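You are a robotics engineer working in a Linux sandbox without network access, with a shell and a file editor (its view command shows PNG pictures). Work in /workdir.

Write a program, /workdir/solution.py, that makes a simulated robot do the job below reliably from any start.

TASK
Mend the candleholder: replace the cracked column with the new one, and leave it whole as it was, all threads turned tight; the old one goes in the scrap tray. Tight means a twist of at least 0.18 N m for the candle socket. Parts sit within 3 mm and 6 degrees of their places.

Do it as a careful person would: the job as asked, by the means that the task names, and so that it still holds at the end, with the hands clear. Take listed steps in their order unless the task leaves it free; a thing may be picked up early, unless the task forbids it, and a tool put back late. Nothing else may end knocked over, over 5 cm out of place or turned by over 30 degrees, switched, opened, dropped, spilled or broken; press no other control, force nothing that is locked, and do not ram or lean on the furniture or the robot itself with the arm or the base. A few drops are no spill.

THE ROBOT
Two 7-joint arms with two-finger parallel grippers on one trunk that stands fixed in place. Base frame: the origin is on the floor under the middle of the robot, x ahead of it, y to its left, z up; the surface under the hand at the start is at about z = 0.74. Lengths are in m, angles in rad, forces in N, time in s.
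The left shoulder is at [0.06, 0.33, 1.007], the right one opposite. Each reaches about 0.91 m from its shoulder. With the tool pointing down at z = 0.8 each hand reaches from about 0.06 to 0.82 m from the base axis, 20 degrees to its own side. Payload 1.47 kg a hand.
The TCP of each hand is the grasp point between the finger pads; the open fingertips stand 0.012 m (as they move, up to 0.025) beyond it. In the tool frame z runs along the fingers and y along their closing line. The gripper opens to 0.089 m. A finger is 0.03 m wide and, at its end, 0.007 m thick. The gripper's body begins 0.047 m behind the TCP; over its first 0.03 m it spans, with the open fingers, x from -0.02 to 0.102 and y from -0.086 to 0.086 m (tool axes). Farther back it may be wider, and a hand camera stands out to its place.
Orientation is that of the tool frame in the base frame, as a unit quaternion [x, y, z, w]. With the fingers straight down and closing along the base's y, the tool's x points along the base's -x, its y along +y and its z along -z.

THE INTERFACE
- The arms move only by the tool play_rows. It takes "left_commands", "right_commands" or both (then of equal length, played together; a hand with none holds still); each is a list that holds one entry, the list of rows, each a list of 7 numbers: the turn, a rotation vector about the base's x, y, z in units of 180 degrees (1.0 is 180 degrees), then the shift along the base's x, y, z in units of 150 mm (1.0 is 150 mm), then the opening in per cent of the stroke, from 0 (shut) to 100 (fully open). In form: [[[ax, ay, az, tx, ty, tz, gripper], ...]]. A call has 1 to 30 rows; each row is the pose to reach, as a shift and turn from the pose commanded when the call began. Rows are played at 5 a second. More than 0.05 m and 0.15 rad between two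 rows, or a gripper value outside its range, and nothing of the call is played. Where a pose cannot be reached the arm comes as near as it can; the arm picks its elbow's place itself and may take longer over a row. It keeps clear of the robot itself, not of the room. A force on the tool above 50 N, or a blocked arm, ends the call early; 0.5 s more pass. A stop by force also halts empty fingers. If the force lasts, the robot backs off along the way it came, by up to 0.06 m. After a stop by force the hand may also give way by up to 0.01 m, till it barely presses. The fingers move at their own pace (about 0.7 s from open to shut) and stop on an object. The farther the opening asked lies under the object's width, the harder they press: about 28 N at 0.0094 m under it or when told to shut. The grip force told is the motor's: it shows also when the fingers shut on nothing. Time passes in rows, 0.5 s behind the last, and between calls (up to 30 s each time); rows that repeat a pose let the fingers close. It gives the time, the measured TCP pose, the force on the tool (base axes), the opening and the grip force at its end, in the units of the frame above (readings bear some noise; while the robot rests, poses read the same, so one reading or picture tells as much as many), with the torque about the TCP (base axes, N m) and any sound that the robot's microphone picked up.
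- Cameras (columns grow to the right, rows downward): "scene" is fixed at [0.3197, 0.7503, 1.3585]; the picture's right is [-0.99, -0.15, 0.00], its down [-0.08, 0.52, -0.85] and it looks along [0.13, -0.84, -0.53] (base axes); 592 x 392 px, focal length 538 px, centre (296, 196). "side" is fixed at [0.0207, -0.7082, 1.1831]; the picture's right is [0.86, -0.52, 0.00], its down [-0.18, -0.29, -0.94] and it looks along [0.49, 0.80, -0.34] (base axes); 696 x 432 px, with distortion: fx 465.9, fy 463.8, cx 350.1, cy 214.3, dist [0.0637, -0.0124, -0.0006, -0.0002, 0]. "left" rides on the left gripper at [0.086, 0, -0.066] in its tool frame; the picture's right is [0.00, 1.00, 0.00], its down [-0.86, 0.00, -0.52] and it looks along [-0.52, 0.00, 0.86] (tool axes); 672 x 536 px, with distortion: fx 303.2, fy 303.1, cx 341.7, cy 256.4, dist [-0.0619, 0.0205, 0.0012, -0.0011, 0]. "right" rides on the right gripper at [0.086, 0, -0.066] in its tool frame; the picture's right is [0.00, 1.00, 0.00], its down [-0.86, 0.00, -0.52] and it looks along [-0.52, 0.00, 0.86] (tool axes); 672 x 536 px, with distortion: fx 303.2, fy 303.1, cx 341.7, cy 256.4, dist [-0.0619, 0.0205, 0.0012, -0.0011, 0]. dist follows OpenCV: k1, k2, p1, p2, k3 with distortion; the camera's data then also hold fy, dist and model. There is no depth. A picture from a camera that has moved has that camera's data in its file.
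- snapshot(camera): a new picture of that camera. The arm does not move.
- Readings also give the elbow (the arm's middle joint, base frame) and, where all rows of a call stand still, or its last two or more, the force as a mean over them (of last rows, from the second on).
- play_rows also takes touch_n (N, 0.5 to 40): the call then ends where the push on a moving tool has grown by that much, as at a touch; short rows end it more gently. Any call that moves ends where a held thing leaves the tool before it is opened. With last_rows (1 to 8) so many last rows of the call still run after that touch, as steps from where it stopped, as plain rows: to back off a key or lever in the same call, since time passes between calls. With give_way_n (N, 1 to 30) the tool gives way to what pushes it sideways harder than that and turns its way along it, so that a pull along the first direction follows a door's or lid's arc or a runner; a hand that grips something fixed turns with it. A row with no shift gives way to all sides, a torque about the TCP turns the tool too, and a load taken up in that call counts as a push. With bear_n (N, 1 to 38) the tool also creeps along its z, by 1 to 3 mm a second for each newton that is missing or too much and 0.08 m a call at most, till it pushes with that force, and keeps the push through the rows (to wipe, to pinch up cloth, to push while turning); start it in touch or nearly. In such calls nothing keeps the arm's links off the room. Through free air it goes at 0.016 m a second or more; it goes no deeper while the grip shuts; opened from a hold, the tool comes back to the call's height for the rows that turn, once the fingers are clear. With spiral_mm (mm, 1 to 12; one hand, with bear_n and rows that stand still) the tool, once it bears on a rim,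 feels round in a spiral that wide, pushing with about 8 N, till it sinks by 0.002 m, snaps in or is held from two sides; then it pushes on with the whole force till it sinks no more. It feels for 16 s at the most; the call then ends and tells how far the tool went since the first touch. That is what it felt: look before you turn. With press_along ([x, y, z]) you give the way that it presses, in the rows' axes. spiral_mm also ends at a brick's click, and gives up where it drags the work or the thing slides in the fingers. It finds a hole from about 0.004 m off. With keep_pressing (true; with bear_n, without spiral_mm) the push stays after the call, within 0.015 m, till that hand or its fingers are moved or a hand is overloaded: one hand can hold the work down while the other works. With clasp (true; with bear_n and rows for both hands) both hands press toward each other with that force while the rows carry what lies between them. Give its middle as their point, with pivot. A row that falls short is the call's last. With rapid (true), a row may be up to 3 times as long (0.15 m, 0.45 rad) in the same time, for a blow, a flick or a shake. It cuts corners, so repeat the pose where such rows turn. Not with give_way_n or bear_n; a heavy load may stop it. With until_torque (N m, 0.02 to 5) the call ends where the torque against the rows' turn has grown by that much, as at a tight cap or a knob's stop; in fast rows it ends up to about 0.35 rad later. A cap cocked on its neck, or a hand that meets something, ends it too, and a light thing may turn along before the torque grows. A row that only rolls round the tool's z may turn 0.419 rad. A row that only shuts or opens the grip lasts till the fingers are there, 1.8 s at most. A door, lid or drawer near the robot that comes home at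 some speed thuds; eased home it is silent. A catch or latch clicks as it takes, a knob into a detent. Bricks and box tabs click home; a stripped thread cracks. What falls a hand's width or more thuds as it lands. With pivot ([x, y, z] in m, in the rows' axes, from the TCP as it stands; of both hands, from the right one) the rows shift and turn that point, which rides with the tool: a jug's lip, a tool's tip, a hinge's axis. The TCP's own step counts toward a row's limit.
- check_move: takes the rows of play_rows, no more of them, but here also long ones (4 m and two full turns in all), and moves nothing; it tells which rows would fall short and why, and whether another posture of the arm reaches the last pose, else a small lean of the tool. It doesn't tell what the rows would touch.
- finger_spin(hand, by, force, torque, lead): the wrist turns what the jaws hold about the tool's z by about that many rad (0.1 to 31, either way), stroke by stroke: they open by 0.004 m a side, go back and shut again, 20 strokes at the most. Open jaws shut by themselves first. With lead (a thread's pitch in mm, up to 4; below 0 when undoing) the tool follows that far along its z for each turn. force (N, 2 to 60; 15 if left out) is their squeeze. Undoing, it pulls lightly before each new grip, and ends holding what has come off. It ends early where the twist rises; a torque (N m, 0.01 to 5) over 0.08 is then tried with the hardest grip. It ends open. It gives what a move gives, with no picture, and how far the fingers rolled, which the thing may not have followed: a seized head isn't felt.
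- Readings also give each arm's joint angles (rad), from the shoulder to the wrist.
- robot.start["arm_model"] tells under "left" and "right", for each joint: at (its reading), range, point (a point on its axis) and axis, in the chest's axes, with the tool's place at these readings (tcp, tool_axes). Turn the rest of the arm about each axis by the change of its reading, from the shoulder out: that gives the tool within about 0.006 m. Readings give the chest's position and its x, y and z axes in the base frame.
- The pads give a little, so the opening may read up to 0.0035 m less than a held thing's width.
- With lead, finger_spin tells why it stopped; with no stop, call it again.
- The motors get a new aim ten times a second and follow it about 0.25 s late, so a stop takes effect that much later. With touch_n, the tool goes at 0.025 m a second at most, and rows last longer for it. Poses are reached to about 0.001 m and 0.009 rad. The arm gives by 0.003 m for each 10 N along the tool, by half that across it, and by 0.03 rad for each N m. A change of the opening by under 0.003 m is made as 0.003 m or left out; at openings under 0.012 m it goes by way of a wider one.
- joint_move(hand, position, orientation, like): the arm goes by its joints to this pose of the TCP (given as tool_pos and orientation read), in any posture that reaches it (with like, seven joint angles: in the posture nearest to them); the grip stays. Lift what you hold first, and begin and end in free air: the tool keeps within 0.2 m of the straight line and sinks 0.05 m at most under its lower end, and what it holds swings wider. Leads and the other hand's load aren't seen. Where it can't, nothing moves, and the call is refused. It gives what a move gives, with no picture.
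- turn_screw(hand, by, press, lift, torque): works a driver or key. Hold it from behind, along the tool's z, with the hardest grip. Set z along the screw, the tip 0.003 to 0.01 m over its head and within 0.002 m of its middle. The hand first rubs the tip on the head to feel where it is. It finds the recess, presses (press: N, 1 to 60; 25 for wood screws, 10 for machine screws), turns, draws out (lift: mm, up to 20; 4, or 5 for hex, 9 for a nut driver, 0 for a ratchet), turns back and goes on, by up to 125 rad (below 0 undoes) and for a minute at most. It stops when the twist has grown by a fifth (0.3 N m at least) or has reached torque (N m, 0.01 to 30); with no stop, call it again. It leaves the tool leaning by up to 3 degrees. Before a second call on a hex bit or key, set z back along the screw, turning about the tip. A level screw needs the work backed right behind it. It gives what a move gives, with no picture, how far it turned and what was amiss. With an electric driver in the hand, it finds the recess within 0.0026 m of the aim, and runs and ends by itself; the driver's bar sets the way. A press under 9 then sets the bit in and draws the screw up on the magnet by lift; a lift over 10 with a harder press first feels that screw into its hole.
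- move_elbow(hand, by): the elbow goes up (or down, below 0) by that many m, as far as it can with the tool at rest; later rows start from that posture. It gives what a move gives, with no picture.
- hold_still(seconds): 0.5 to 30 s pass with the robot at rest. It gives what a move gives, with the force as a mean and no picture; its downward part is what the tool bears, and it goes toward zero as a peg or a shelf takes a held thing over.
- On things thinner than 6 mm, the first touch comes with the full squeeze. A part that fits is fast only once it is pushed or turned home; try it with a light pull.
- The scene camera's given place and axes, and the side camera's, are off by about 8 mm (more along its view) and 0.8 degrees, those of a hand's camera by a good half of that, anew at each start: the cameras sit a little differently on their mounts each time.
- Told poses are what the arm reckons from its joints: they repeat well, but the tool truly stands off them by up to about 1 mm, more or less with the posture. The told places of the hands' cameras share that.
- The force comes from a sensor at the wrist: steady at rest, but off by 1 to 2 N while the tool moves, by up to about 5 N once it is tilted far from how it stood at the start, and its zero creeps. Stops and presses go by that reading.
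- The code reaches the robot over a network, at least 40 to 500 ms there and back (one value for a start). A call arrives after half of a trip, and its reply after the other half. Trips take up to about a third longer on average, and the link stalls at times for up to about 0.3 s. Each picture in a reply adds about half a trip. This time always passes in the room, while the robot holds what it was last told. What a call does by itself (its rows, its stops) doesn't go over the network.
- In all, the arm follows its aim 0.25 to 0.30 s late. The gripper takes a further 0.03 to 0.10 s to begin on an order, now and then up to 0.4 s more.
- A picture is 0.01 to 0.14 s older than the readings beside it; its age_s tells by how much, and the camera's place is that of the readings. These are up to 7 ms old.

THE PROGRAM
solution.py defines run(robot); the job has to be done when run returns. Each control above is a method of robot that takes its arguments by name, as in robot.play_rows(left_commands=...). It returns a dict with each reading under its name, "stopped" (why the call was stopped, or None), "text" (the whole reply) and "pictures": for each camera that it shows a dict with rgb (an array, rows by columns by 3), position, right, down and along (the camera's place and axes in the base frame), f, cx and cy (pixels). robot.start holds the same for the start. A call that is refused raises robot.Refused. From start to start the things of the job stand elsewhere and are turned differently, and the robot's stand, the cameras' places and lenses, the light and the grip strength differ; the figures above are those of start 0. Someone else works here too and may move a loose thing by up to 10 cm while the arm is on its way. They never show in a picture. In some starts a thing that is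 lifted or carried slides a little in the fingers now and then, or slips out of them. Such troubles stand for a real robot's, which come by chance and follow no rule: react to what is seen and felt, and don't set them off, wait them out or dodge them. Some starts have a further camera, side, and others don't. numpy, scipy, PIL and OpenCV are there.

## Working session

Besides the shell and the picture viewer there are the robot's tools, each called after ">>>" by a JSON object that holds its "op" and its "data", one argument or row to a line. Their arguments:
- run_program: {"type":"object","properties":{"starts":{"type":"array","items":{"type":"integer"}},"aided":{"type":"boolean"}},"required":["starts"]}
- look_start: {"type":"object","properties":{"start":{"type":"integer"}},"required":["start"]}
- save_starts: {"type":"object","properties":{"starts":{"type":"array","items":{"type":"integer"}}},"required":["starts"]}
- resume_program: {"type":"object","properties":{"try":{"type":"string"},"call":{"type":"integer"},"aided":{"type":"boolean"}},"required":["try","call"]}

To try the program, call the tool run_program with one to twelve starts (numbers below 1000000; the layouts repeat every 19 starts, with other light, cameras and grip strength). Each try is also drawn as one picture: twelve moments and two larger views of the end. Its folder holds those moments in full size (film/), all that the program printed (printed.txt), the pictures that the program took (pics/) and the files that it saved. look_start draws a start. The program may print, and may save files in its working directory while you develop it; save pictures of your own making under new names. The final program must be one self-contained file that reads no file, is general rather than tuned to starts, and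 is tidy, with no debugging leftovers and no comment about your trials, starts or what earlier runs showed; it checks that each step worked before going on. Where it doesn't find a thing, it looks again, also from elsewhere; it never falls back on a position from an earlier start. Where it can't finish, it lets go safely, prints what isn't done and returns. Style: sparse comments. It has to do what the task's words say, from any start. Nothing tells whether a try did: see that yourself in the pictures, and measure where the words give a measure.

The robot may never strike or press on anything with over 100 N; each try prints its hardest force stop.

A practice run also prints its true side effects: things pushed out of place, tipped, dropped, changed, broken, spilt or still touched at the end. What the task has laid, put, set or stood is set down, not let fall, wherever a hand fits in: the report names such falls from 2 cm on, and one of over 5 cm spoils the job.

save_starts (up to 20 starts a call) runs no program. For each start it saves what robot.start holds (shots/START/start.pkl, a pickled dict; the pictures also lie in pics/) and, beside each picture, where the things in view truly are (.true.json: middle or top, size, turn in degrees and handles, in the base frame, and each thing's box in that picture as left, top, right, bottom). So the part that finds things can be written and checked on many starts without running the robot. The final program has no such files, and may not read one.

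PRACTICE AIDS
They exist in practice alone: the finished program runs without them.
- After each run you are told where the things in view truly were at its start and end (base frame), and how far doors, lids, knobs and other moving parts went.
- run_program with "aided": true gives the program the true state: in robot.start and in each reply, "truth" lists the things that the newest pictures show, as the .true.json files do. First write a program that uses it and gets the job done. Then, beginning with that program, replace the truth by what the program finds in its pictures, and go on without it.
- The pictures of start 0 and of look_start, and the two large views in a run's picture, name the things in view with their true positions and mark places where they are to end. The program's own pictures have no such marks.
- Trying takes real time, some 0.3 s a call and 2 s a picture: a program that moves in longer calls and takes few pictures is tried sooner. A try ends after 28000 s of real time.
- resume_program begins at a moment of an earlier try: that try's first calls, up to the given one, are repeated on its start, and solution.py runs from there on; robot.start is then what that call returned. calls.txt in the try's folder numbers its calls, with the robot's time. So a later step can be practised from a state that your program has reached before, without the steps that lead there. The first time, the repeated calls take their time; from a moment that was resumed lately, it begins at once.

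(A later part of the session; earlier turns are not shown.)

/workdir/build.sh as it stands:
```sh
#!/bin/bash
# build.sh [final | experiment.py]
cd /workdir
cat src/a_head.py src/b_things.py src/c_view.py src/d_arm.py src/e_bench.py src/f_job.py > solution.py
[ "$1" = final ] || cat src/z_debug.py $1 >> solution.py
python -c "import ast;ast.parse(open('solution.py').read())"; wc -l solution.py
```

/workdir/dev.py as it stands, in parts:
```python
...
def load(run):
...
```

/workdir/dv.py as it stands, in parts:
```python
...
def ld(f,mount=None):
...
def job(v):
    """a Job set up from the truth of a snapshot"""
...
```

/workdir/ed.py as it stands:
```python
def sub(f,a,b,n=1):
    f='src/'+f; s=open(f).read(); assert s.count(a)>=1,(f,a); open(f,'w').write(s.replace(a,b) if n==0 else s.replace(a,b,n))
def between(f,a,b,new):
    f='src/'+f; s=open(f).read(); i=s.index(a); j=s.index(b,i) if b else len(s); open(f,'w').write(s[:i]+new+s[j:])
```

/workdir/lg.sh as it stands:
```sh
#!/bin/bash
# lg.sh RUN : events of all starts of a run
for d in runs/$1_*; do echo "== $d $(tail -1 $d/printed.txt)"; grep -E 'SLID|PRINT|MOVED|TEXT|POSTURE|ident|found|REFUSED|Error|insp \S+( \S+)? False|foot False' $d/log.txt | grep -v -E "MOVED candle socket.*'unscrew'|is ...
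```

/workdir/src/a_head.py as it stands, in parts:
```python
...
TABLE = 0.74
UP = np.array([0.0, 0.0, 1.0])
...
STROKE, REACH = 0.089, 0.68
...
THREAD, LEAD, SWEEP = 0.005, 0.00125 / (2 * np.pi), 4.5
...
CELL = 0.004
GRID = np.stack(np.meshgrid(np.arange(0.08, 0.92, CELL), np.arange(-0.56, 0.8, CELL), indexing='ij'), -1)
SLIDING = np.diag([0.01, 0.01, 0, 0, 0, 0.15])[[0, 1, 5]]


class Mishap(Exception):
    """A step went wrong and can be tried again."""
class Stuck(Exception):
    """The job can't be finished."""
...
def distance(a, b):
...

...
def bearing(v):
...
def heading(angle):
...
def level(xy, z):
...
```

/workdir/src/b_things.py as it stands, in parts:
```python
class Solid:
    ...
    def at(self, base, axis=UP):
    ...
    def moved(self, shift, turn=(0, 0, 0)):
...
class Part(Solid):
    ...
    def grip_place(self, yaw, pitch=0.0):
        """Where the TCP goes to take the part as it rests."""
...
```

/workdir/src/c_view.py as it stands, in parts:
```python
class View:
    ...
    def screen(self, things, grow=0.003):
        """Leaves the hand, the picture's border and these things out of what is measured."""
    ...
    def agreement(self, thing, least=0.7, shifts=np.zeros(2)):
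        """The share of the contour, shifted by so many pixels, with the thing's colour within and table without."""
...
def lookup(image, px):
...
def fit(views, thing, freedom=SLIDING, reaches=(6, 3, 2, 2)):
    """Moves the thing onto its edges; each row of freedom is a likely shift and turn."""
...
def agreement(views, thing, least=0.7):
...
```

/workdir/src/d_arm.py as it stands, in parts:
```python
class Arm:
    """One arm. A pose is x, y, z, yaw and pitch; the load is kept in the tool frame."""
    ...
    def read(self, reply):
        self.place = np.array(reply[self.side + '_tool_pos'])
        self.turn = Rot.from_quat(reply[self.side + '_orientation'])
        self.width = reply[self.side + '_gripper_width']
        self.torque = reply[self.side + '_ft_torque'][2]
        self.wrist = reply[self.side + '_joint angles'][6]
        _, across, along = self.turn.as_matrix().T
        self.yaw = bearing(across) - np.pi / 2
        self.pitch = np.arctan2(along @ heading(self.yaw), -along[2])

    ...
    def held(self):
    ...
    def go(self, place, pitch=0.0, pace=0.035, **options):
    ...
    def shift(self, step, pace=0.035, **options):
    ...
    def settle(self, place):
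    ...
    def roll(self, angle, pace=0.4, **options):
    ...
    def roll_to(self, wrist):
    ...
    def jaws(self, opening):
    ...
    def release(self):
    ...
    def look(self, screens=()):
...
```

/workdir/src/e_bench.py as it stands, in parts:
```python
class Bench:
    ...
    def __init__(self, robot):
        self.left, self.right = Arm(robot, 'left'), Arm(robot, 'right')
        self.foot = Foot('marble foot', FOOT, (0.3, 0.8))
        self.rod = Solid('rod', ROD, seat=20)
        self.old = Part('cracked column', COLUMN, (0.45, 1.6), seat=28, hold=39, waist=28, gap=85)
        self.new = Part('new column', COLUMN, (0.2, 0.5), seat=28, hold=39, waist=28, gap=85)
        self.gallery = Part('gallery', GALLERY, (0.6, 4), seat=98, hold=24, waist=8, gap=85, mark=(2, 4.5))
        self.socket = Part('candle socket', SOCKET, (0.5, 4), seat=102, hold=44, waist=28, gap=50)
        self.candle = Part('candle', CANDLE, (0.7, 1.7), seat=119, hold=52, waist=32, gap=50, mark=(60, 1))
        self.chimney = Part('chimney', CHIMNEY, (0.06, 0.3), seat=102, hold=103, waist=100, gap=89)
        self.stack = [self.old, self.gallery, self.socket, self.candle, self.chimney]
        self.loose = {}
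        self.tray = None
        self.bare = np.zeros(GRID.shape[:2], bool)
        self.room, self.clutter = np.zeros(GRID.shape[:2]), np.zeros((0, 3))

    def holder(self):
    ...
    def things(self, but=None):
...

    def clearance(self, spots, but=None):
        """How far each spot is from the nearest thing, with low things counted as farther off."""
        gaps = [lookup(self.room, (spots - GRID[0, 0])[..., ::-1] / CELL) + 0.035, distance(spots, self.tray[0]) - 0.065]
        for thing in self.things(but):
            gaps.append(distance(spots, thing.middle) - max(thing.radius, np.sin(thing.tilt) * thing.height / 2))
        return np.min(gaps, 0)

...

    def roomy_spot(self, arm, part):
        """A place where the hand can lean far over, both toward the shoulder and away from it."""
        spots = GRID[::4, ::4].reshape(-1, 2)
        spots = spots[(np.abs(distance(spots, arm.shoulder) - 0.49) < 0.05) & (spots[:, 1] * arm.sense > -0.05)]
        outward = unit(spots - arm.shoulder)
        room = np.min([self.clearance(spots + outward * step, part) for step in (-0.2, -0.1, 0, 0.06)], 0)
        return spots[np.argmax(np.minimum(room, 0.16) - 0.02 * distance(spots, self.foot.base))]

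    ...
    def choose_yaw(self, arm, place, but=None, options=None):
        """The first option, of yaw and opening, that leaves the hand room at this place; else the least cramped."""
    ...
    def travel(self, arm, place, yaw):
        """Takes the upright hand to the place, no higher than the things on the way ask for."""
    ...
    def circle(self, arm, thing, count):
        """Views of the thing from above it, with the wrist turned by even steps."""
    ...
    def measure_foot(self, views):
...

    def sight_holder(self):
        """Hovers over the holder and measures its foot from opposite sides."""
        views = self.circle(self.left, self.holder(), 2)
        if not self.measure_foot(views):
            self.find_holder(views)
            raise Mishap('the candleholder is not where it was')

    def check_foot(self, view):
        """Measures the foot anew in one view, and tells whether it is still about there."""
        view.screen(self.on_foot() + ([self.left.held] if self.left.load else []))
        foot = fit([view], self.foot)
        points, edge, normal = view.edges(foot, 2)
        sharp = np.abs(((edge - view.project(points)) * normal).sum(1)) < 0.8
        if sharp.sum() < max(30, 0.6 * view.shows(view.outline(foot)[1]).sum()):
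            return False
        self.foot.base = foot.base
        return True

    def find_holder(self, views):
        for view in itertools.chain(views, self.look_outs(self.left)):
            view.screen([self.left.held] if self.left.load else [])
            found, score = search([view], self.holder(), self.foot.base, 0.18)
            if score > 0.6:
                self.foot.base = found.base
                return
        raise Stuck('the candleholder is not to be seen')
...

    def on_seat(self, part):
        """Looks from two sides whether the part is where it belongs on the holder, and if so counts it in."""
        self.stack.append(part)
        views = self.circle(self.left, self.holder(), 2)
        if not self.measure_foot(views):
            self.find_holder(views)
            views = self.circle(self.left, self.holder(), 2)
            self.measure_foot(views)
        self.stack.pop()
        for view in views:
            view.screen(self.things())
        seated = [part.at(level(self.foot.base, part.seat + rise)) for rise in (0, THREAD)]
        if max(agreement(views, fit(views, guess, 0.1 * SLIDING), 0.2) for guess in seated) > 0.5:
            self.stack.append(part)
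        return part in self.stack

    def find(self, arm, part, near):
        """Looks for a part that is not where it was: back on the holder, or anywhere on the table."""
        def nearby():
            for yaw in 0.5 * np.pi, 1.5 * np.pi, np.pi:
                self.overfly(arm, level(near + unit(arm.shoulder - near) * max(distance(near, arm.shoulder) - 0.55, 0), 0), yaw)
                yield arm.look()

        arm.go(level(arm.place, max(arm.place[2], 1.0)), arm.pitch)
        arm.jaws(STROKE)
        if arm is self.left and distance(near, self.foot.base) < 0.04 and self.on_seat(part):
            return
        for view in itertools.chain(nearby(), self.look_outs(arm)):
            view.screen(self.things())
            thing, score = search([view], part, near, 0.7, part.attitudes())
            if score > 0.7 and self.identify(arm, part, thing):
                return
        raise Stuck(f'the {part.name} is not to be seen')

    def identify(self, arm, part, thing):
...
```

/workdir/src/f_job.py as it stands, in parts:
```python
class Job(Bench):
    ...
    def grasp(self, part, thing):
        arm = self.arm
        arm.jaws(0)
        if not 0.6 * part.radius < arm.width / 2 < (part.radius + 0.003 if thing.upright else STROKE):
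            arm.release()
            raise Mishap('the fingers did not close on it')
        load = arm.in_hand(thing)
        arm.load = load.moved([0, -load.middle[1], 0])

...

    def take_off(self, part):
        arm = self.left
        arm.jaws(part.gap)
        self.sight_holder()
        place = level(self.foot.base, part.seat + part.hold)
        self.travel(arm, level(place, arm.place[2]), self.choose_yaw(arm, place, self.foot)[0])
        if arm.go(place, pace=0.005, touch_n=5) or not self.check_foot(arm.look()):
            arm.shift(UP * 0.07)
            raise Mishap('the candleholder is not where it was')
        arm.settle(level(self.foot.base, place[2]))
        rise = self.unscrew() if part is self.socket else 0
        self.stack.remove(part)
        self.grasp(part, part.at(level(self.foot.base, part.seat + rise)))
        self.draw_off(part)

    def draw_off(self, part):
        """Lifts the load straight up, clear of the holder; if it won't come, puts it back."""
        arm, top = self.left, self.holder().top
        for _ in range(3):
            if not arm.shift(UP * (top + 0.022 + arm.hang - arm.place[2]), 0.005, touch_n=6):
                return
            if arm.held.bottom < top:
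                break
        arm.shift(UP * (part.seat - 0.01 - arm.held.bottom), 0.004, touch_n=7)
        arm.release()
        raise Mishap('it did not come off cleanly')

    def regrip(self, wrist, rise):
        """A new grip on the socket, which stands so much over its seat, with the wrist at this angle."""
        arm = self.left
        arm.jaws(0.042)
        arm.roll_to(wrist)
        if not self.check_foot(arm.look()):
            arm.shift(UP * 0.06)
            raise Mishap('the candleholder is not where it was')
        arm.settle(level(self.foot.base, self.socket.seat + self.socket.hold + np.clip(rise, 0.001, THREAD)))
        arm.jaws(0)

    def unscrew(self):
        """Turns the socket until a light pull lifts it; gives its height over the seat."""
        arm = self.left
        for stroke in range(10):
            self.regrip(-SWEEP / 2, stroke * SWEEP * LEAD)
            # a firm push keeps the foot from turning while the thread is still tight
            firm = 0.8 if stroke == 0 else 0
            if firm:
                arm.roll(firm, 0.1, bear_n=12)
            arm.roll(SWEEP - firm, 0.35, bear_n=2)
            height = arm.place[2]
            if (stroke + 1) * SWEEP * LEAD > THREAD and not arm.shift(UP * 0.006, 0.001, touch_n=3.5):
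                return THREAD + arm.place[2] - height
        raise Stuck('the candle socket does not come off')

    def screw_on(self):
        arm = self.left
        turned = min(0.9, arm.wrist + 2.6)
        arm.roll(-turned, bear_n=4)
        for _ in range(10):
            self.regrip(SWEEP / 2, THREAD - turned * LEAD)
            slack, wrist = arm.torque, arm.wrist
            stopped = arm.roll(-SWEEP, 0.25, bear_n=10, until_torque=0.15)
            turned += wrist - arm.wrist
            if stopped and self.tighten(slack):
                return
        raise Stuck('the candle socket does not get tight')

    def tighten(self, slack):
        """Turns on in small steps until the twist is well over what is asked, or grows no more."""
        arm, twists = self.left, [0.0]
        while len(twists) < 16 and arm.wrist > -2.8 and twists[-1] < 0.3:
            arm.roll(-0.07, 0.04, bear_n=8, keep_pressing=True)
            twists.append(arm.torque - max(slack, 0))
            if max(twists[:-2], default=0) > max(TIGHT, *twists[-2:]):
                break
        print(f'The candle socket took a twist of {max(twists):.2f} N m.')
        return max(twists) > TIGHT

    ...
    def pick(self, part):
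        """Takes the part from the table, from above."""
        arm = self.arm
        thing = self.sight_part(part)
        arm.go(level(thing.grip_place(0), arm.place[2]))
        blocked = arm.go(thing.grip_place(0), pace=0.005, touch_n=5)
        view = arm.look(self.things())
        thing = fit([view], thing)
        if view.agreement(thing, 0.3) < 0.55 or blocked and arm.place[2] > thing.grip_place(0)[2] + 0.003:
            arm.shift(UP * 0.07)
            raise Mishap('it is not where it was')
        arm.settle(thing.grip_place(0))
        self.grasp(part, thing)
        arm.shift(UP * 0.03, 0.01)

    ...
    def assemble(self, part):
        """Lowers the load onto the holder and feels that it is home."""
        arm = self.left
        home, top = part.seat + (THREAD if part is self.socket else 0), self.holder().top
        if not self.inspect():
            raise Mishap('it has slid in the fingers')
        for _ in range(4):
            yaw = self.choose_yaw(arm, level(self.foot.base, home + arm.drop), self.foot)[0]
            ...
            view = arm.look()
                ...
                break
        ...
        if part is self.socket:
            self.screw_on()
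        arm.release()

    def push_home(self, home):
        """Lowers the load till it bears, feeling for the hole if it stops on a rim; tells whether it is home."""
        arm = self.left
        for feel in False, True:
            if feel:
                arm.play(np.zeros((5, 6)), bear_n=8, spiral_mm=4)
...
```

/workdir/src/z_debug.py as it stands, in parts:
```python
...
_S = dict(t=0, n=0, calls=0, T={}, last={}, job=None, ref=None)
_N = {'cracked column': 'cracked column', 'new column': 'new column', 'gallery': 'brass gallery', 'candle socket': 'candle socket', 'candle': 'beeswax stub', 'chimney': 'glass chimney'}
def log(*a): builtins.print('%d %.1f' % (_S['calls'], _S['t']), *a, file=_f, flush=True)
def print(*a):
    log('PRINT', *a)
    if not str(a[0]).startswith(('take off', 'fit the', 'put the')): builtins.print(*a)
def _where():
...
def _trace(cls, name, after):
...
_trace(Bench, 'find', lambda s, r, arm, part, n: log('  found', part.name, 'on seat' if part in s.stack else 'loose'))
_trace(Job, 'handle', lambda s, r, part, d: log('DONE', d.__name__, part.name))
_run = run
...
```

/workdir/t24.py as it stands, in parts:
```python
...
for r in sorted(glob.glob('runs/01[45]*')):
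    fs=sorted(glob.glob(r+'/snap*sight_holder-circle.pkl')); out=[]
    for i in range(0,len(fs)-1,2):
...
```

View /workdir/v/s.jpg

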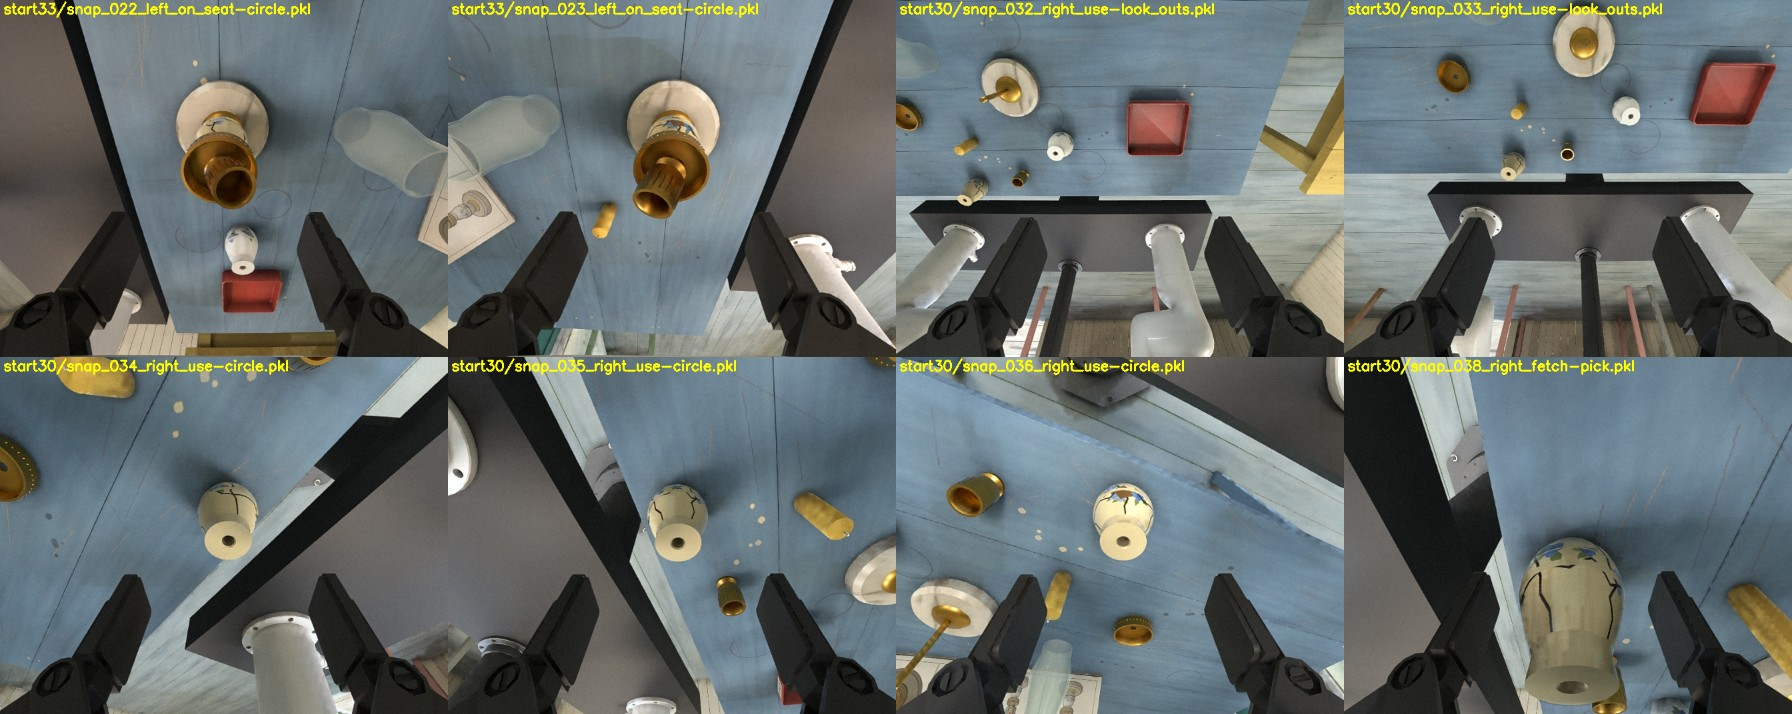

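```bash
cd /workdir
python - <<'E'
exec(open('ed.py').read())
sub('e_bench.py',"hold=39, waist=28","hold=42, waist=28",0)
sub('d_arm.py',"""        self.torque = reply""","""        self.force = reply[self.side + '_ft_force'][2]
        self.torque = reply""")
sub('a_head.py',"SLIDING = np.diag([0.01, 0.01, 0, 0, 0, 0.15])[[0, 1, 5]]","""SLIDING = np.diag([0.01, 0.01, 0, 0, 0, 0.15])[[0, 1, 5]]
ROCKING = np.diag([0.002, 0.002, 0.002, 0.05, 0.05, 0])[:5]""")
between('e_bench.py',"    def sight_holder","    def check_foot",'''    def sight_holder(self):
        """Hovers over the holder and measures its foot; gives its top part as it sits there, if that is seen."""
        for _ in range(3):
            views = self.circle(self.left, self.holder(), 2)
            if self.measure_foot(views):
                return self.seated(views)
            self.find_holder(views)
        raise Mishap('the candleholder could not be measured')

    def seated(self, views):
        """The top part of the stack as the views show it, straight or cocked, or None."""
        part = self.stack.pop()
        for view in views:
            view.screen(self.things())
        self.stack.append(part)
        cocked = [UP + lean * heading(angle) for lean in (0.2, 0.45) for angle in np.arange(0, 6.2, np.pi / 4)]
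        for axes, freedom in ([UP], 0.1 * SLIDING), (cocked, ROCKING):
            guesses = [part.at(level(self.foot.base, part.seat + rise), axis) for rise in (0, THREAD) for axis in axes]
            guesses.sort(key=lambda guess: -agreement(views, guess, 0.2))
            best = max((fit(views, guess, freedom) for guess in guesses[:4]), key=lambda guess: agreement(views, guess, 0.2))
            if agreement(views, best, 0.2) > 0.55:
                return best
        return None

''')
between('e_bench.py',"    def on_seat","    def find(","")
sub('e_bench.py',"""        if arm is self.left and distance(near, self.foot.base) < 0.04 and self.on_seat(part):
            return
""","""        over_holder = arm is self.left and distance(near, self.foot.base) < 0.04
        if over_holder:
            self.stack.append(part)
            if self.sight_holder():
                return
            self.stack.pop()
""")
sub('e_bench.py',"""        raise Stuck(f'the {part.name} is not to be seen')
""","""        if not over_holder or part in self.felt_for:
            raise Stuck(f'the {part.name} is not to be seen')
        self.felt_for.add(part)
        self.stack.append(part)
""")
sub('e_bench.py',"""        self.loose = {}
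""","""        self.loose, self.felt_for = {}, set()
        self.screwed = True
""")
between('e_bench.py',"    def clearance","    def roomy_spot",'''    def open_table(self, spots):
        """How far each spot is from the table's edge and from whatever is unknown."""
        return lookup(self.room, (spots - GRID[0, 0])[..., ::-1] / CELL)

    def clearance(self, spots, but=None):
        """How far each spot is from the nearest thing, with low things counted as farther off."""
        gaps = [self.open_table(spots) + 0.025, distance(spots, self.tray[0]) - 0.065]
        for thing in self.things(but):
            gaps.append(distance(spots, thing.middle) - max(thing.radius, np.sin(thing.tilt) * thing.height / 2))
        return np.min(gaps, 0)

    def free_spot(self, part, arms):
        """The place next to the holder where these arms can set a part down and take it again."""
        spots = GRID[::4, ::4].reshape(-1, 2)
        cost = distance(spots, self.foot.base) + 10 * np.maximum(0.115 - self.clearance(spots, part), 0)
        cost += 30 * np.maximum(0.08 - self.open_table(spots), 0)
        for arm in arms:
            cost += 10 * (np.abs(distance(spots, arm.shoulder) - 0.44) > 0.19)
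        return spots[cost.argmin()]

''')
between('f_job.py',"    def take_off","    def draw_off",'''    def take_off(self, part):
        arm = self.left
        arm.jaws(part.gap)
        seen, options = self.sight_holder(), None
        if not seen or seen.tilt > 0.1:
            arm.jaws(part.gap + 0.025)
        if seen and seen.tilt > 0.1:
            # fingers that close along its lean set it straight
            options = [(bearing(seen.axis) + turn, arm.width) for turn in (np.pi / 2, -np.pi / 2)]
        place = level(self.foot.base, part.seat + part.hold)
        self.travel(arm, level(place, arm.place[2]), self.choose_yaw(arm, place, self.foot, options)[0])
        if not self.reach_down(place) or not self.check_foot(arm.look()):
            arm.shift(UP * 0.07)
            raise Mishap('the candleholder is not where it was')
        arm.settle(level(self.foot.base, place[2]))
        rise = 0 if part is not self.socket else self.unscrew() if self.screwed else THREAD
        self.stack.remove(part)
        self.grasp(part, part.at(level(self.foot.base, part.seat + rise)))
        self.draw_off(part)

    def reach_down(self, place, pitch=0.0):
        """Goes gently to the place, and tells whether nothing was in the way."""
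        return not self.arm.go(place, pitch, 0.005, touch_n=5) or self.arm.place[2] < place[2] + 0.003

''')
sub('f_job.py',"""        arm.release()
        raise Mishap('it did not come off cleanly')""","""        arm.release()
        self.screwed |= part is self.socket
        raise Mishap('it did not come off cleanly')""")
between('f_job.py',"    def regrip","    def tighten",'''    def regrip(self, wrist, rise):
        """A new grip on the socket, which stands so much over its seat; gives the force on the open hand."""
        arm = self.left
        arm.jaws(0.042)
        arm.roll_to(wrist)
        if not self.check_foot(arm.look()):
            arm.shift(UP * 0.06)
            raise Mishap('the candleholder is not where it was')
        arm.settle(level(self.foot.base, self.socket.seat + self.socket.hold + np.clip(rise, 0.001, THREAD)))
        unloaded = arm.force
        arm.jaws(0)
        return unloaded

    def unscrew(self):
        """Turns the socket until it lifts without the holder's weight; gives its height over the seat."""
        arm, turned = self.left, 0.0
        for stroke in range(12):
            unloaded = self.regrip(-SWEEP / 2, turned * LEAD)
            if stroke == 0:
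                # a firm push keeps the foot from turning while the thread is still tight
                arm.roll(0.8, 0.1, bear_n=12)
            jammed = arm.roll(SWEEP / 2 - arm.wrist, 0.35, bear_n=2, until_torque=0.15)
            turned += arm.wrist + SWEEP / 2
            if jammed or turned * LEAD > THREAD:
                place = arm.place
                stopped = arm.go(place + UP * 0.005, pace=0.001, touch_n=10)
                if not stopped and unloaded - arm.force < 2.5:
                    self.screwed = False
                    return THREAD + arm.place[2] - place[2]
                arm.go(place, pace=0.002)
        raise Stuck('the candle socket does not come off')

    def screw_on(self):
        arm, self.screwed = self.left, True
        turned = min(0.9, arm.wrist + 2.6)
        arm.roll(-turned, bear_n=4)
        for _ in range(10):
            self.regrip(SWEEP / 2, THREAD - turned * LEAD)
            slack = arm.torque
            stopped = arm.roll(-SWEEP, 0.25, bear_n=10, until_torque=0.15)
            turned += SWEEP / 2 - arm.wrist
            if stopped and turned * LEAD < 0.7 * THREAD and arm.torque - slack > 0.1:
                break
            if stopped and self.tighten(slack):
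                return
        arm.release()
        raise Mishap('its thread does not run home')

''')
sub('f_job.py',"""        blocked = arm.go(thing.grip_place(0), pace=0.005, touch_n=5)
""","""        reached = self.reach_down(thing.grip_place(0))
""")
sub('f_job.py',"view.agreement(thing, 0.3) < 0.55 or blocked and arm.place[2] > thing.grip_place(0)[2] + 0.003:","not reached or view.agreement(thing, 0.3) < 0.55 and view.agreement(thing, 1) < 0.2:")
E
./build.sh; cat > t28.py <<'E'
exec(open('dv.py').read())
vs=[ld('runs/016_start33/snap_02%d*'%i) for i in (2,3)]; J=job(vs[0]); J.stack=[J.old,J.gallery,J.socket]; J.loose.pop(J.socket,0)
t=time.time(); s=J.seated(vs); print('cocked',s and (s.middle*1e3,np.degrees(s.tilt),agreement(vs,s,.2)),time.time()-t)
order=['chimney','candle','socket','gallery','old']
for r in sorted(glob.glob('runs/016*'))[:6]:
    fs=sorted(glob.glob(r+'/snap*sight_holder-circle.pkl'))[:10]; out=[]
    for i in range(0,len(fs)-1,2):
        vs=[ld(f) for f in fs[i:i+2]]; J=job(vs[0]); part=J.stack[-1]
        j=[getattr(J,n) for n in order].index(part); s=J.seated(vs); neg=None
        if j: J.stack.append(getattr(J,order[j-1])); neg=J.seated(vs)
        out.append('%s %s/%s'%(order[j],s and round(np.degrees(s.tilt)),neg and round(agreement(vs,neg,.2),2)))
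    print(r,out)
res={}
for f in sorted(glob.glob('runs/016*/snap*fetch-pick.pkl')):
    v=ld(f);J=job(v); c=[(p,t) for p,t in J.loose.items() if distance(t.base,v.p)<.01]
    if not c: continue
    p,t=c[0]; del J.loose[p]; v.screen(J.things()); g=fit([v],t)
    res.setdefault(p.name,[]).append([v.agreement(g,.3),v.agreement(g,1),max(v.agreement(fit([v],t.moved(.012*heading(a))),1) for a in np.arange(0,6,1.57))])
for k,a in res.items(): print(k,len(a),np.min(a,0),np.max(a,0))
E
python t28.py
```

```text
1272 solution.py
cocked (array([333.21,  98.44, 867.1 ]), np.float64(14.243890362746312), np.float64(0.9983592466874556)) 0.15582633018493652
runs/016_start20 ['chimney 0/None', 'candle 0/None', 'socket 0/None', 'gallery 0/None', 'old 0/None']
runs/016_start23 ['chimney 0/None', 'candle 0/None', 'socket 0/None', 'gallery 0/None', 'old 0/None']
runs/016_start26 ['chimney 0/None', 'candle 0/None', 'socket 0/None', 'gallery 0/None', 'old 0/None']
runs/016_start28 ['chimney 0/None', 'candle 0/None', 'socket 0/None', 'gallery 0/None', 'old 0/None']
runs/016_start29 ['chimney 0/None', 'candle 0/None', 'socket 0/None', 'gallery 0/None', 'old 0/None']
runs/016_start30 ['chimney 0/None', 'candle 0/None', 'socket 0/None', 'gallery 0/None', 'old 0/None']
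new column 7 [0.72 0.66 0.17] [0.99 0.8  0.79]
gallery 7 [0.95 0.95 0.95] [0.99 0.99 0.99]
candle socket 7 [0.79 0.68 0.2 ] [0.97 0.97 0.94]
candle 7 [1.   1.   0.04] [1. 1. 1.]
chimney 8 [0.82 0.82 0.82] [0.97 0.97 0.98]
cracked column 4 [0.48 0.34 0.18] [0.71 0.65 0.4 ]
```

```bash
cd /workdir; python - <<'E'
exec(open('ed.py').read())
sub('f_job.py',"view.agreement(thing, 0.3) < 0.55 and view.agreement(thing, 1) < 0.2:","view.agreement(thing, 1) < 0.27:")
sub('f_job.py',"""            self.screw_on()
        arm.release()
""","""            self.screw_on()
        arm.release()
        seen = self.seated([arm.look()])
        if not seen or seen.tilt > 0.1:
            seen = self.sight_holder()
        if not seen or seen.tilt > 0.1:
            raise Mishap('it does not sit straight')
""")
sub('z_debug.py',"_trace(Job, 'handle'","""_trace(Bench, 'seated', lambda s, r, v: (not r or r.tilt > 0) and log('  SEATED', s.stack[-1].name, r and (r.middle, np.degrees(r.tilt)), len(v), _S['n'] - 1))
_trace(Job, 'handle'""")
sub('z_debug.py',"if not str(a[0]).startswith(('take off', 'fit the', 'put the')): builtins.print(*a)","if not str(a[0]).startswith('Trouble'): builtins.print(str(a[0])[:90])")
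E
sed -i 's/SLID|PRINT/SLID|SEATED|DROP|PRINT/' lg.sh
cat > x3.py <<'E'
_rng = None; _drops = [0]
_play = Arm.play
def _dropping(self, rows, **options):
    global _rng
    if _rng is None: _rng = np.random.default_rng(int(abs(self.robot.start['left_tool_pos'][0] * 1e4) + np.asarray(self.robot.start['pictures']['left']['rgb'])[:9, :9].sum()))
    rows = np.array(rows)
    hit = np.flatnonzero(_rng.random(len(rows)) < 0.014)
    if not self.load or 'bear_n' in options or not len(hit) or _drops[0] >= 5 or self.held.bottom + rows[hit[0], 5] < TABLE + 0.012 or not rows.any():
        return _play(self, rows, **options)
    k = hit[0]; _drops[0] += 1
    if 'touch_n' in options and rows[k, 5] < 0 and self.held.bottom + rows[k, 5] < 0.87 and distance(self.place, _S['job'].foot.base) < .02: return _play(self, rows, **options)
    use = np.vstack([rows[:k + 2], np.repeat(rows[min(k + 1, len(rows) - 1)][None], 7, 0)])[:30]
    grip = [0] * k + [min(100, 100 * (self.width + 0.008) / STROKE)] * 4 + [0] * 30
    name = self.load.name
    reply = self.robot.play_rows(**{self.side + '_commands': [[[*map(float, r[:3] / np.pi), *map(float, r[3:] / 0.15), float(g)] for r, g in zip(use, grip)]]})
    self.read(reply); t = _S['T'][_N[name]]
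    log('DROP', name, 'hand', np.round(self.place, 3).tolist(), 'off foot %.3f' % distance(self.place, _S['job'].foot.base), '->', t['centre'], 'tilt', t['tilt'], 'off foot %.3f' % distance(t['centre'], _S['job'].foot.base), 'w', self.width)
    if self.width < 0.012:
        self.load = None
        raise Mishap('it is not in the fingers')
    return True
Arm.play = _dropping
E
./build.sh x3.py
```

```text
1300 solution.py
```

>>> {"op": "run_program", "data": {
  "starts": [23,32,33,35,36,37,38,40],
  "aided": true
}}

```text
start 23: the program ran to its end; ended at 1084 s after 592 calls; force stops 0; side effects: none; picture: runs/018_start23/film.png
truly, at the start (base frame, m): marble foot middle [0.386, 0.154, 0.796], turned -168.0 degrees; new column middle [0.47, 0.026, 0.775], turned -154.0 degrees; brass gallery middle [0.386, 0.154, 0.846], turned -168.0 degrees; beeswax stub middle [0.386, 0.154, 0.889], turned -168.0 degrees; glass chimney middle [0.386, 0.154, 0.902], turned -168.0 degrees; candle socket middle [0.386, 0.154, 0.862], turned -168.0 degrees; cracked column middle [0.386, 0.154, 0.803], turned -168.0 degrees; lamp scrap top [0.38, -0.17, 0.744], turned -90.0 degrees; scrap tray middle [0.38, -0.17, 0.754], turned -90.0 degrees; leaflet middle [0.685, 0.14, 0.873], turned -107.0 degrees
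truly, at the end (base frame, m): marble foot middle [0.381, 0.148, 0.796], turned -152.0 degrees; new column middle [0.381, 0.148, 0.803], turned -92.0 degrees; brass gallery middle [0.38, 0.148, 0.846], turned -119.0 degrees; beeswax stub middle [0.478, 0.617, 0.751], turned -13.0 degrees; glass chimney middle [0.352, 0.323, 0.8], turned -168.0 degrees; candle socket middle [0.381, 0.148, 0.862], turned 26.0 degrees; cracked column middle [0.378, -0.171, 0.779], turned -155.0 degrees; lamp scrap top [0.38, -0.17, 0.744], turned -90.0 degrees
The candle socket took a twist of 0.41 N m.
Stopped: too many mishaps with the candle. Not done:
t 1084.4 calls 592 pics 144 cpu 52

start 32: the program ran to its end; ended at 822 s after 418 calls; force stops 0; side effects: none; picture: runs/018_start32/film.png
truly, at the start (base frame, m): marble foot middle [0.435, 0.159, 0.796], turned -134.0 degrees; new column middle [0.588, 0.26, 0.775], turned 143.0 degrees; brass gallery middle [0.435, 0.159, 0.846], turned -134.0 degrees; beeswax stub middle [0.435, 0.159, 0.889], turned -134.0 degrees; glass chimney middle [0.435, 0.159, 0.902], turned -134.0 degrees; candle socket middle [0.435, 0.159, 0.862], turned -134.0 degrees; cracked column middle [0.435, 0.159, 0.803], turned -134.0 degrees; lamp scrap top [0.492, -0.027, 0.744], turned 124.0 degrees; scrap tray middle [0.492, -0.027, 0.754], turned 124.0 degrees
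truly, at the end (base frame, m): marble foot middle [0.431, 0.158, 0.796], turned -133.0 degrees; new column middle [0.405, 0.374, 0.764], turned 34.0 degrees; brass gallery middle [0.4, 0.467, 0.748], turned -59.0 degrees; beeswax stub middle [0.608, 0.113, 0.77], turned -134.0 degrees; glass chimney middle [0.367, 0.321, 0.8], turned -134.0 degrees; candle socket middle [0.512, 0.385, 0.76], turned 113.0 degrees; cracked column middle [0.493, -0.028, 0.779], turned -135.0 degrees; lamp scrap top [0.492, -0.027, 0.744], turned 124.0 degrees
Stopped: too many mishaps with the new column. Not done:
t 822.2 calls 418 pics 99 cpu 114

start 33: the program ran to its end; ended at 537 s after 268 calls; force stops 0; side effects: none; picture: runs/018_start33/film.png
truly, at the start (base frame, m): marble foot middle [0.323, 0.094, 0.796], turned -27.0 degrees; new column middle [0.355, -0.097, 0.775], turned 12.0 degrees; brass gallery middle [0.323, 0.094, 0.846], turned -27.0 degrees; beeswax stub middle [0.323, 0.094, 0.889], turned -27.0 degrees; glass chimney middle [0.323, 0.094, 0.902], turned -27.0 degrees; candle socket middle [0.323, 0.094, 0.862], turned -27.0 degrees; cracked column middle [0.323, 0.094, 0.803], turned -27.0 degrees; lamp scrap top [0.38, -0.27, 0.744], turned -90.0 degrees; scrap tray middle [0.38, -0.27, 0.754], turned -90.0 degrees
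truly, at the end (base frame, m): marble foot middle [0.323, 0.094, 0.796], turned -27.0 degrees; new column middle [0.355, -0.097, 0.775], turned 12.0 degrees; brass gallery middle [0.323, 0.094, 0.846], turned -27.0 degrees; beeswax stub middle [0.48, 0.478, 0.751], turned -71.0 degrees; glass chimney middle [0.495, 0.095, 0.8], turned -27.0 degrees; candle socket middle [0.323, 0.094, 0.862], turned -27.0 degrees; cracked column middle [0.323, 0.094, 0.803], turned -27.0 degrees; lamp scrap top [0.38, -0.27, 0.744], turned -90.0 degrees; scrap tray middle [0.38, -0.27, 0.754], turned -90.0 degrees
Stopped: too many mishaps with the candle. Not done:
t 537.4 calls 268 pics 75 cpu 35

start 35: the program ran to its end; ended at 950 s after 346 calls; force stops 0; side effects: none; picture: runs/018_start35/film.png
truly, at the start (base frame, m): marble foot middle [0.514, 0.244, 0.796], turned -61.0 degrees; new column middle [0.533, 0.03, 0.775], turned -97.0 degrees; brass gallery middle [0.514, 0.244, 0.846], turned -61.0 degrees; beeswax stub middle [0.514, 0.244, 0.889], turned -61.0 degrees; glass chimney middle [0.514, 0.244, 0.902], turned -61.0 degrees; candle socket middle [0.514, 0.244, 0.862], turned -61.0 degrees; cracked column middle [0.514, 0.244, 0.803], turned -61.0 degrees; lamp scrap top [0.48, -0.17, 0.744], turned -90.0 degrees; scrap tray middle [0.48, -0.17, 0.754], turned -90.0 degrees
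truly, at the end (base frame, m): marble foot middle [0.513, 0.244, 0.796], turned -61.0 degrees; new column middle [0.65, 0.084, 0.765], turned 50.0 degrees; brass gallery middle [0.64, 0.368, 0.748], turned -61.0 degrees; beeswax stub middle [0.512, 0.416, 0.77], turned -61.0 degrees; glass chimney middle [0.368, 0.336, 0.8], turned -64.0 degrees; candle socket middle [0.385, 0.128, 0.76], turned -173.0 degrees; cracked column middle [0.477, -0.176, 0.779], turned -61.0 degrees
Stopped: too many mishaps with the new column. Not done:
t 949.7 calls 346 pics 102 cpu 285

start 36: the program ran to its end; ended at 979 s after 508 calls; force stops 0; side effects: none; picture: runs/018_start36/film.png
truly, at the start (base frame, m): marble foot middle [0.465, 0.195, 0.796], turned -75.0 degrees; new column middle [0.535, 0.035, 0.775], turned 115.0 degrees; brass gallery middle [0.465, 0.195, 0.846], turned -75.0 degrees; beeswax stub middle [0.465, 0.195, 0.889], turned -75.0 degrees; glass chimney middle [0.465, 0.195, 0.902], turned -75.0 degrees; candle socket middle [0.465, 0.195, 0.862], turned -75.0 degrees; cracked column middle [0.465, 0.195, 0.803], turned -75.0 degrees; lamp scrap top [0.43, -0.22, 0.744], turned -90.0 degrees; scrap tray middle [0.43, -0.22, 0.754], turned -90.0 degrees
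truly, at the end (base frame, m): marble foot middle [0.469, 0.196, 0.796], turned -75.0 degrees; new column middle [0.47, 0.196, 0.803], turned 162.0 degrees; brass gallery middle [0.469, 0.196, 0.846], turned -60.0 degrees; beeswax stub middle [0.469, 0.196, 0.889], turned -81.0 degrees; glass chimney middle [0.47, 0.196, 0.902], turned -64.0 degrees; candle socket middle [0.469, 0.196, 0.862], turned 168.0 degrees; cracked column middle [0.424, -0.221, 0.779], turned -74.0 degrees; lamp scrap top [0.43, -0.22, 0.744], turned -90.0 degrees
The candle socket took a twist of 0.35 N m.
The candleholder is mended.
t 978.8 calls 508 pics 110 cpu 32

start 37: the program ran to its end; ended at 86 s after 33 calls; force stops 0; side effects: none; picture: runs/018_start37/film.png
truly, at the start (base frame, m): marble foot middle [0.618, 0.159, 0.796], turned -37.0 degrees; new column middle [0.374, 0.035, 0.775], turned 120.0 degrees; brass gallery middle [0.618, 0.159, 0.846], turned -37.0 degrees; beeswax stub middle [0.618, 0.159, 0.889], turned -37.0 degrees; glass chimney middle [0.618, 0.159, 0.902], turned -37.0 degrees; candle socket middle [0.618, 0.159, 0.862], turned -37.0 degrees; cracked column middle [0.618, 0.159, 0.803], turned -37.0 degrees; lamp scrap top [0.445, -0.133, 0.744], turned -110.0 degrees; scrap tray middle [0.445, -0.133, 0.754], turned -110.0 degrees
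truly, at the end (base frame, m): marble foot middle [0.618, 0.159, 0.796], turned -37.0 degrees; new column middle [0.374, 0.035, 0.775], turned 120.0 degrees; brass gallery middle [0.618, 0.159, 0.846], turned -37.0 degrees; beeswax stub middle [0.618, 0.159, 0.889], turned -37.0 degrees; glass chimney middle [0.618, 0.159, 0.902], turned -37.0 degrees; candle socket middle [0.618, 0.159, 0.862], turned -37.0 degrees; cracked column middle [0.618, 0.159, 0.803], turned -37.0 degrees
Stopped: the candleholder, the new column and the tray were not all made out. Not done:
t 86.0 calls 33 pics 15 cpu 21

start 38: the program ran to its end; ended at 918 s after 502 calls; force stops 0; side effects: none; picture: runs/018_start38/film.png
truly, at the start (base frame, m): marble foot middle [0.417, 0.191, 0.796], turned -71.0 degrees; new column middle [0.281, 0.152, 0.775], turned 31.0 degrees; brass gallery middle [0.417, 0.191, 0.846], turned -71.0 degrees; beeswax stub middle [0.417, 0.191, 0.889], turned -71.0 degrees; glass chimney middle [0.417, 0.191, 0.902], turned -71.0 degrees; candle socket middle [0.417, 0.191, 0.862], turned -71.0 degrees; cracked column middle [0.417, 0.191, 0.803], turned -71.0 degrees; lamp scrap top [0.38, -0.22, 0.744], turned -90.0 degrees; scrap tray middle [0.38, -0.22, 0.754], turned -90.0 degrees
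truly, at the end (base frame, m): marble foot middle [0.424, 0.189, 0.796], turned -65.0 degrees; new column middle [0.423, 0.189, 0.803], turned 53.0 degrees; brass gallery middle [0.424, 0.189, 0.846], turned -87.0 degrees; beeswax stub middle [0.424, 0.189, 0.889], turned -71.0 degrees; glass chimney middle [0.425, 0.189, 0.902], turned -71.0 degrees; candle socket middle [0.424, 0.189, 0.862], turned 34.0 degrees; cracked column middle [0.381, -0.224, 0.779], turned -67.0 degrees; scrap tray middle [0.38, -0.22, 0.754], turned -90.0 degrees
The candle socket took a twist of 0.37 N m.
The candleholder is mended.
t 918.5 calls 502 pics 116 cpu 45

start 40: the program ran to its end; ended at 514 s after 296 calls; force stops 0; side effects: none; picture: runs/018_start40/film.png
truly, at the start (base frame, m): marble foot middle [0.441, 0.143, 0.796], turned -106.0 degrees; new column middle [0.317, 0.036, 0.775], turned -170.0 degrees; brass gallery middle [0.441, 0.143, 0.846], turned -106.0 degrees; beeswax stub middle [0.441, 0.143, 0.889], turned -106.0 degrees; glass chimney middle [0.441, 0.143, 0.902], turned -106.0 degrees; candle socket middle [0.441, 0.143, 0.862], turned -106.0 degrees; cracked column middle [0.441, 0.143, 0.803], turned -106.0 degrees; lamp scrap top [0.38, -0.27, 0.744], turned -90.0 degrees; leaflet middle [0.686, 0.151, 0.873], turned -84.0 degrees; scrap tray middle [0.38, -0.27, 0.754], turned -90.0 degrees
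truly, at the end (base frame, m): marble foot middle [0.443, 0.142, 0.796], turned -105.0 degrees; new column middle [0.444, 0.142, 0.803], turned -170.0 degrees; brass gallery middle [0.444, 0.141, 0.846], turned -106.0 degrees; beeswax stub middle [0.444, 0.142, 0.889], turned -103.0 degrees; glass chimney middle [0.444, 0.142, 0.902], turned -106.0 degrees; candle socket middle [0.443, 0.142, 0.862], turned 137.0 degrees; cracked column middle [0.375, -0.253, 0.779], turned -106.0 degrees; lamp scrap top [0.38, -0.27, 0.744], turned -90.0 degrees; scrap tray middle [0.38, -0.27, 0.754], turned -90.0 degrees
The candle socket took a twist of 0.34 N m.
The candleholder is mended.
t 514.1 calls 296 pics 63 cpu 18
```

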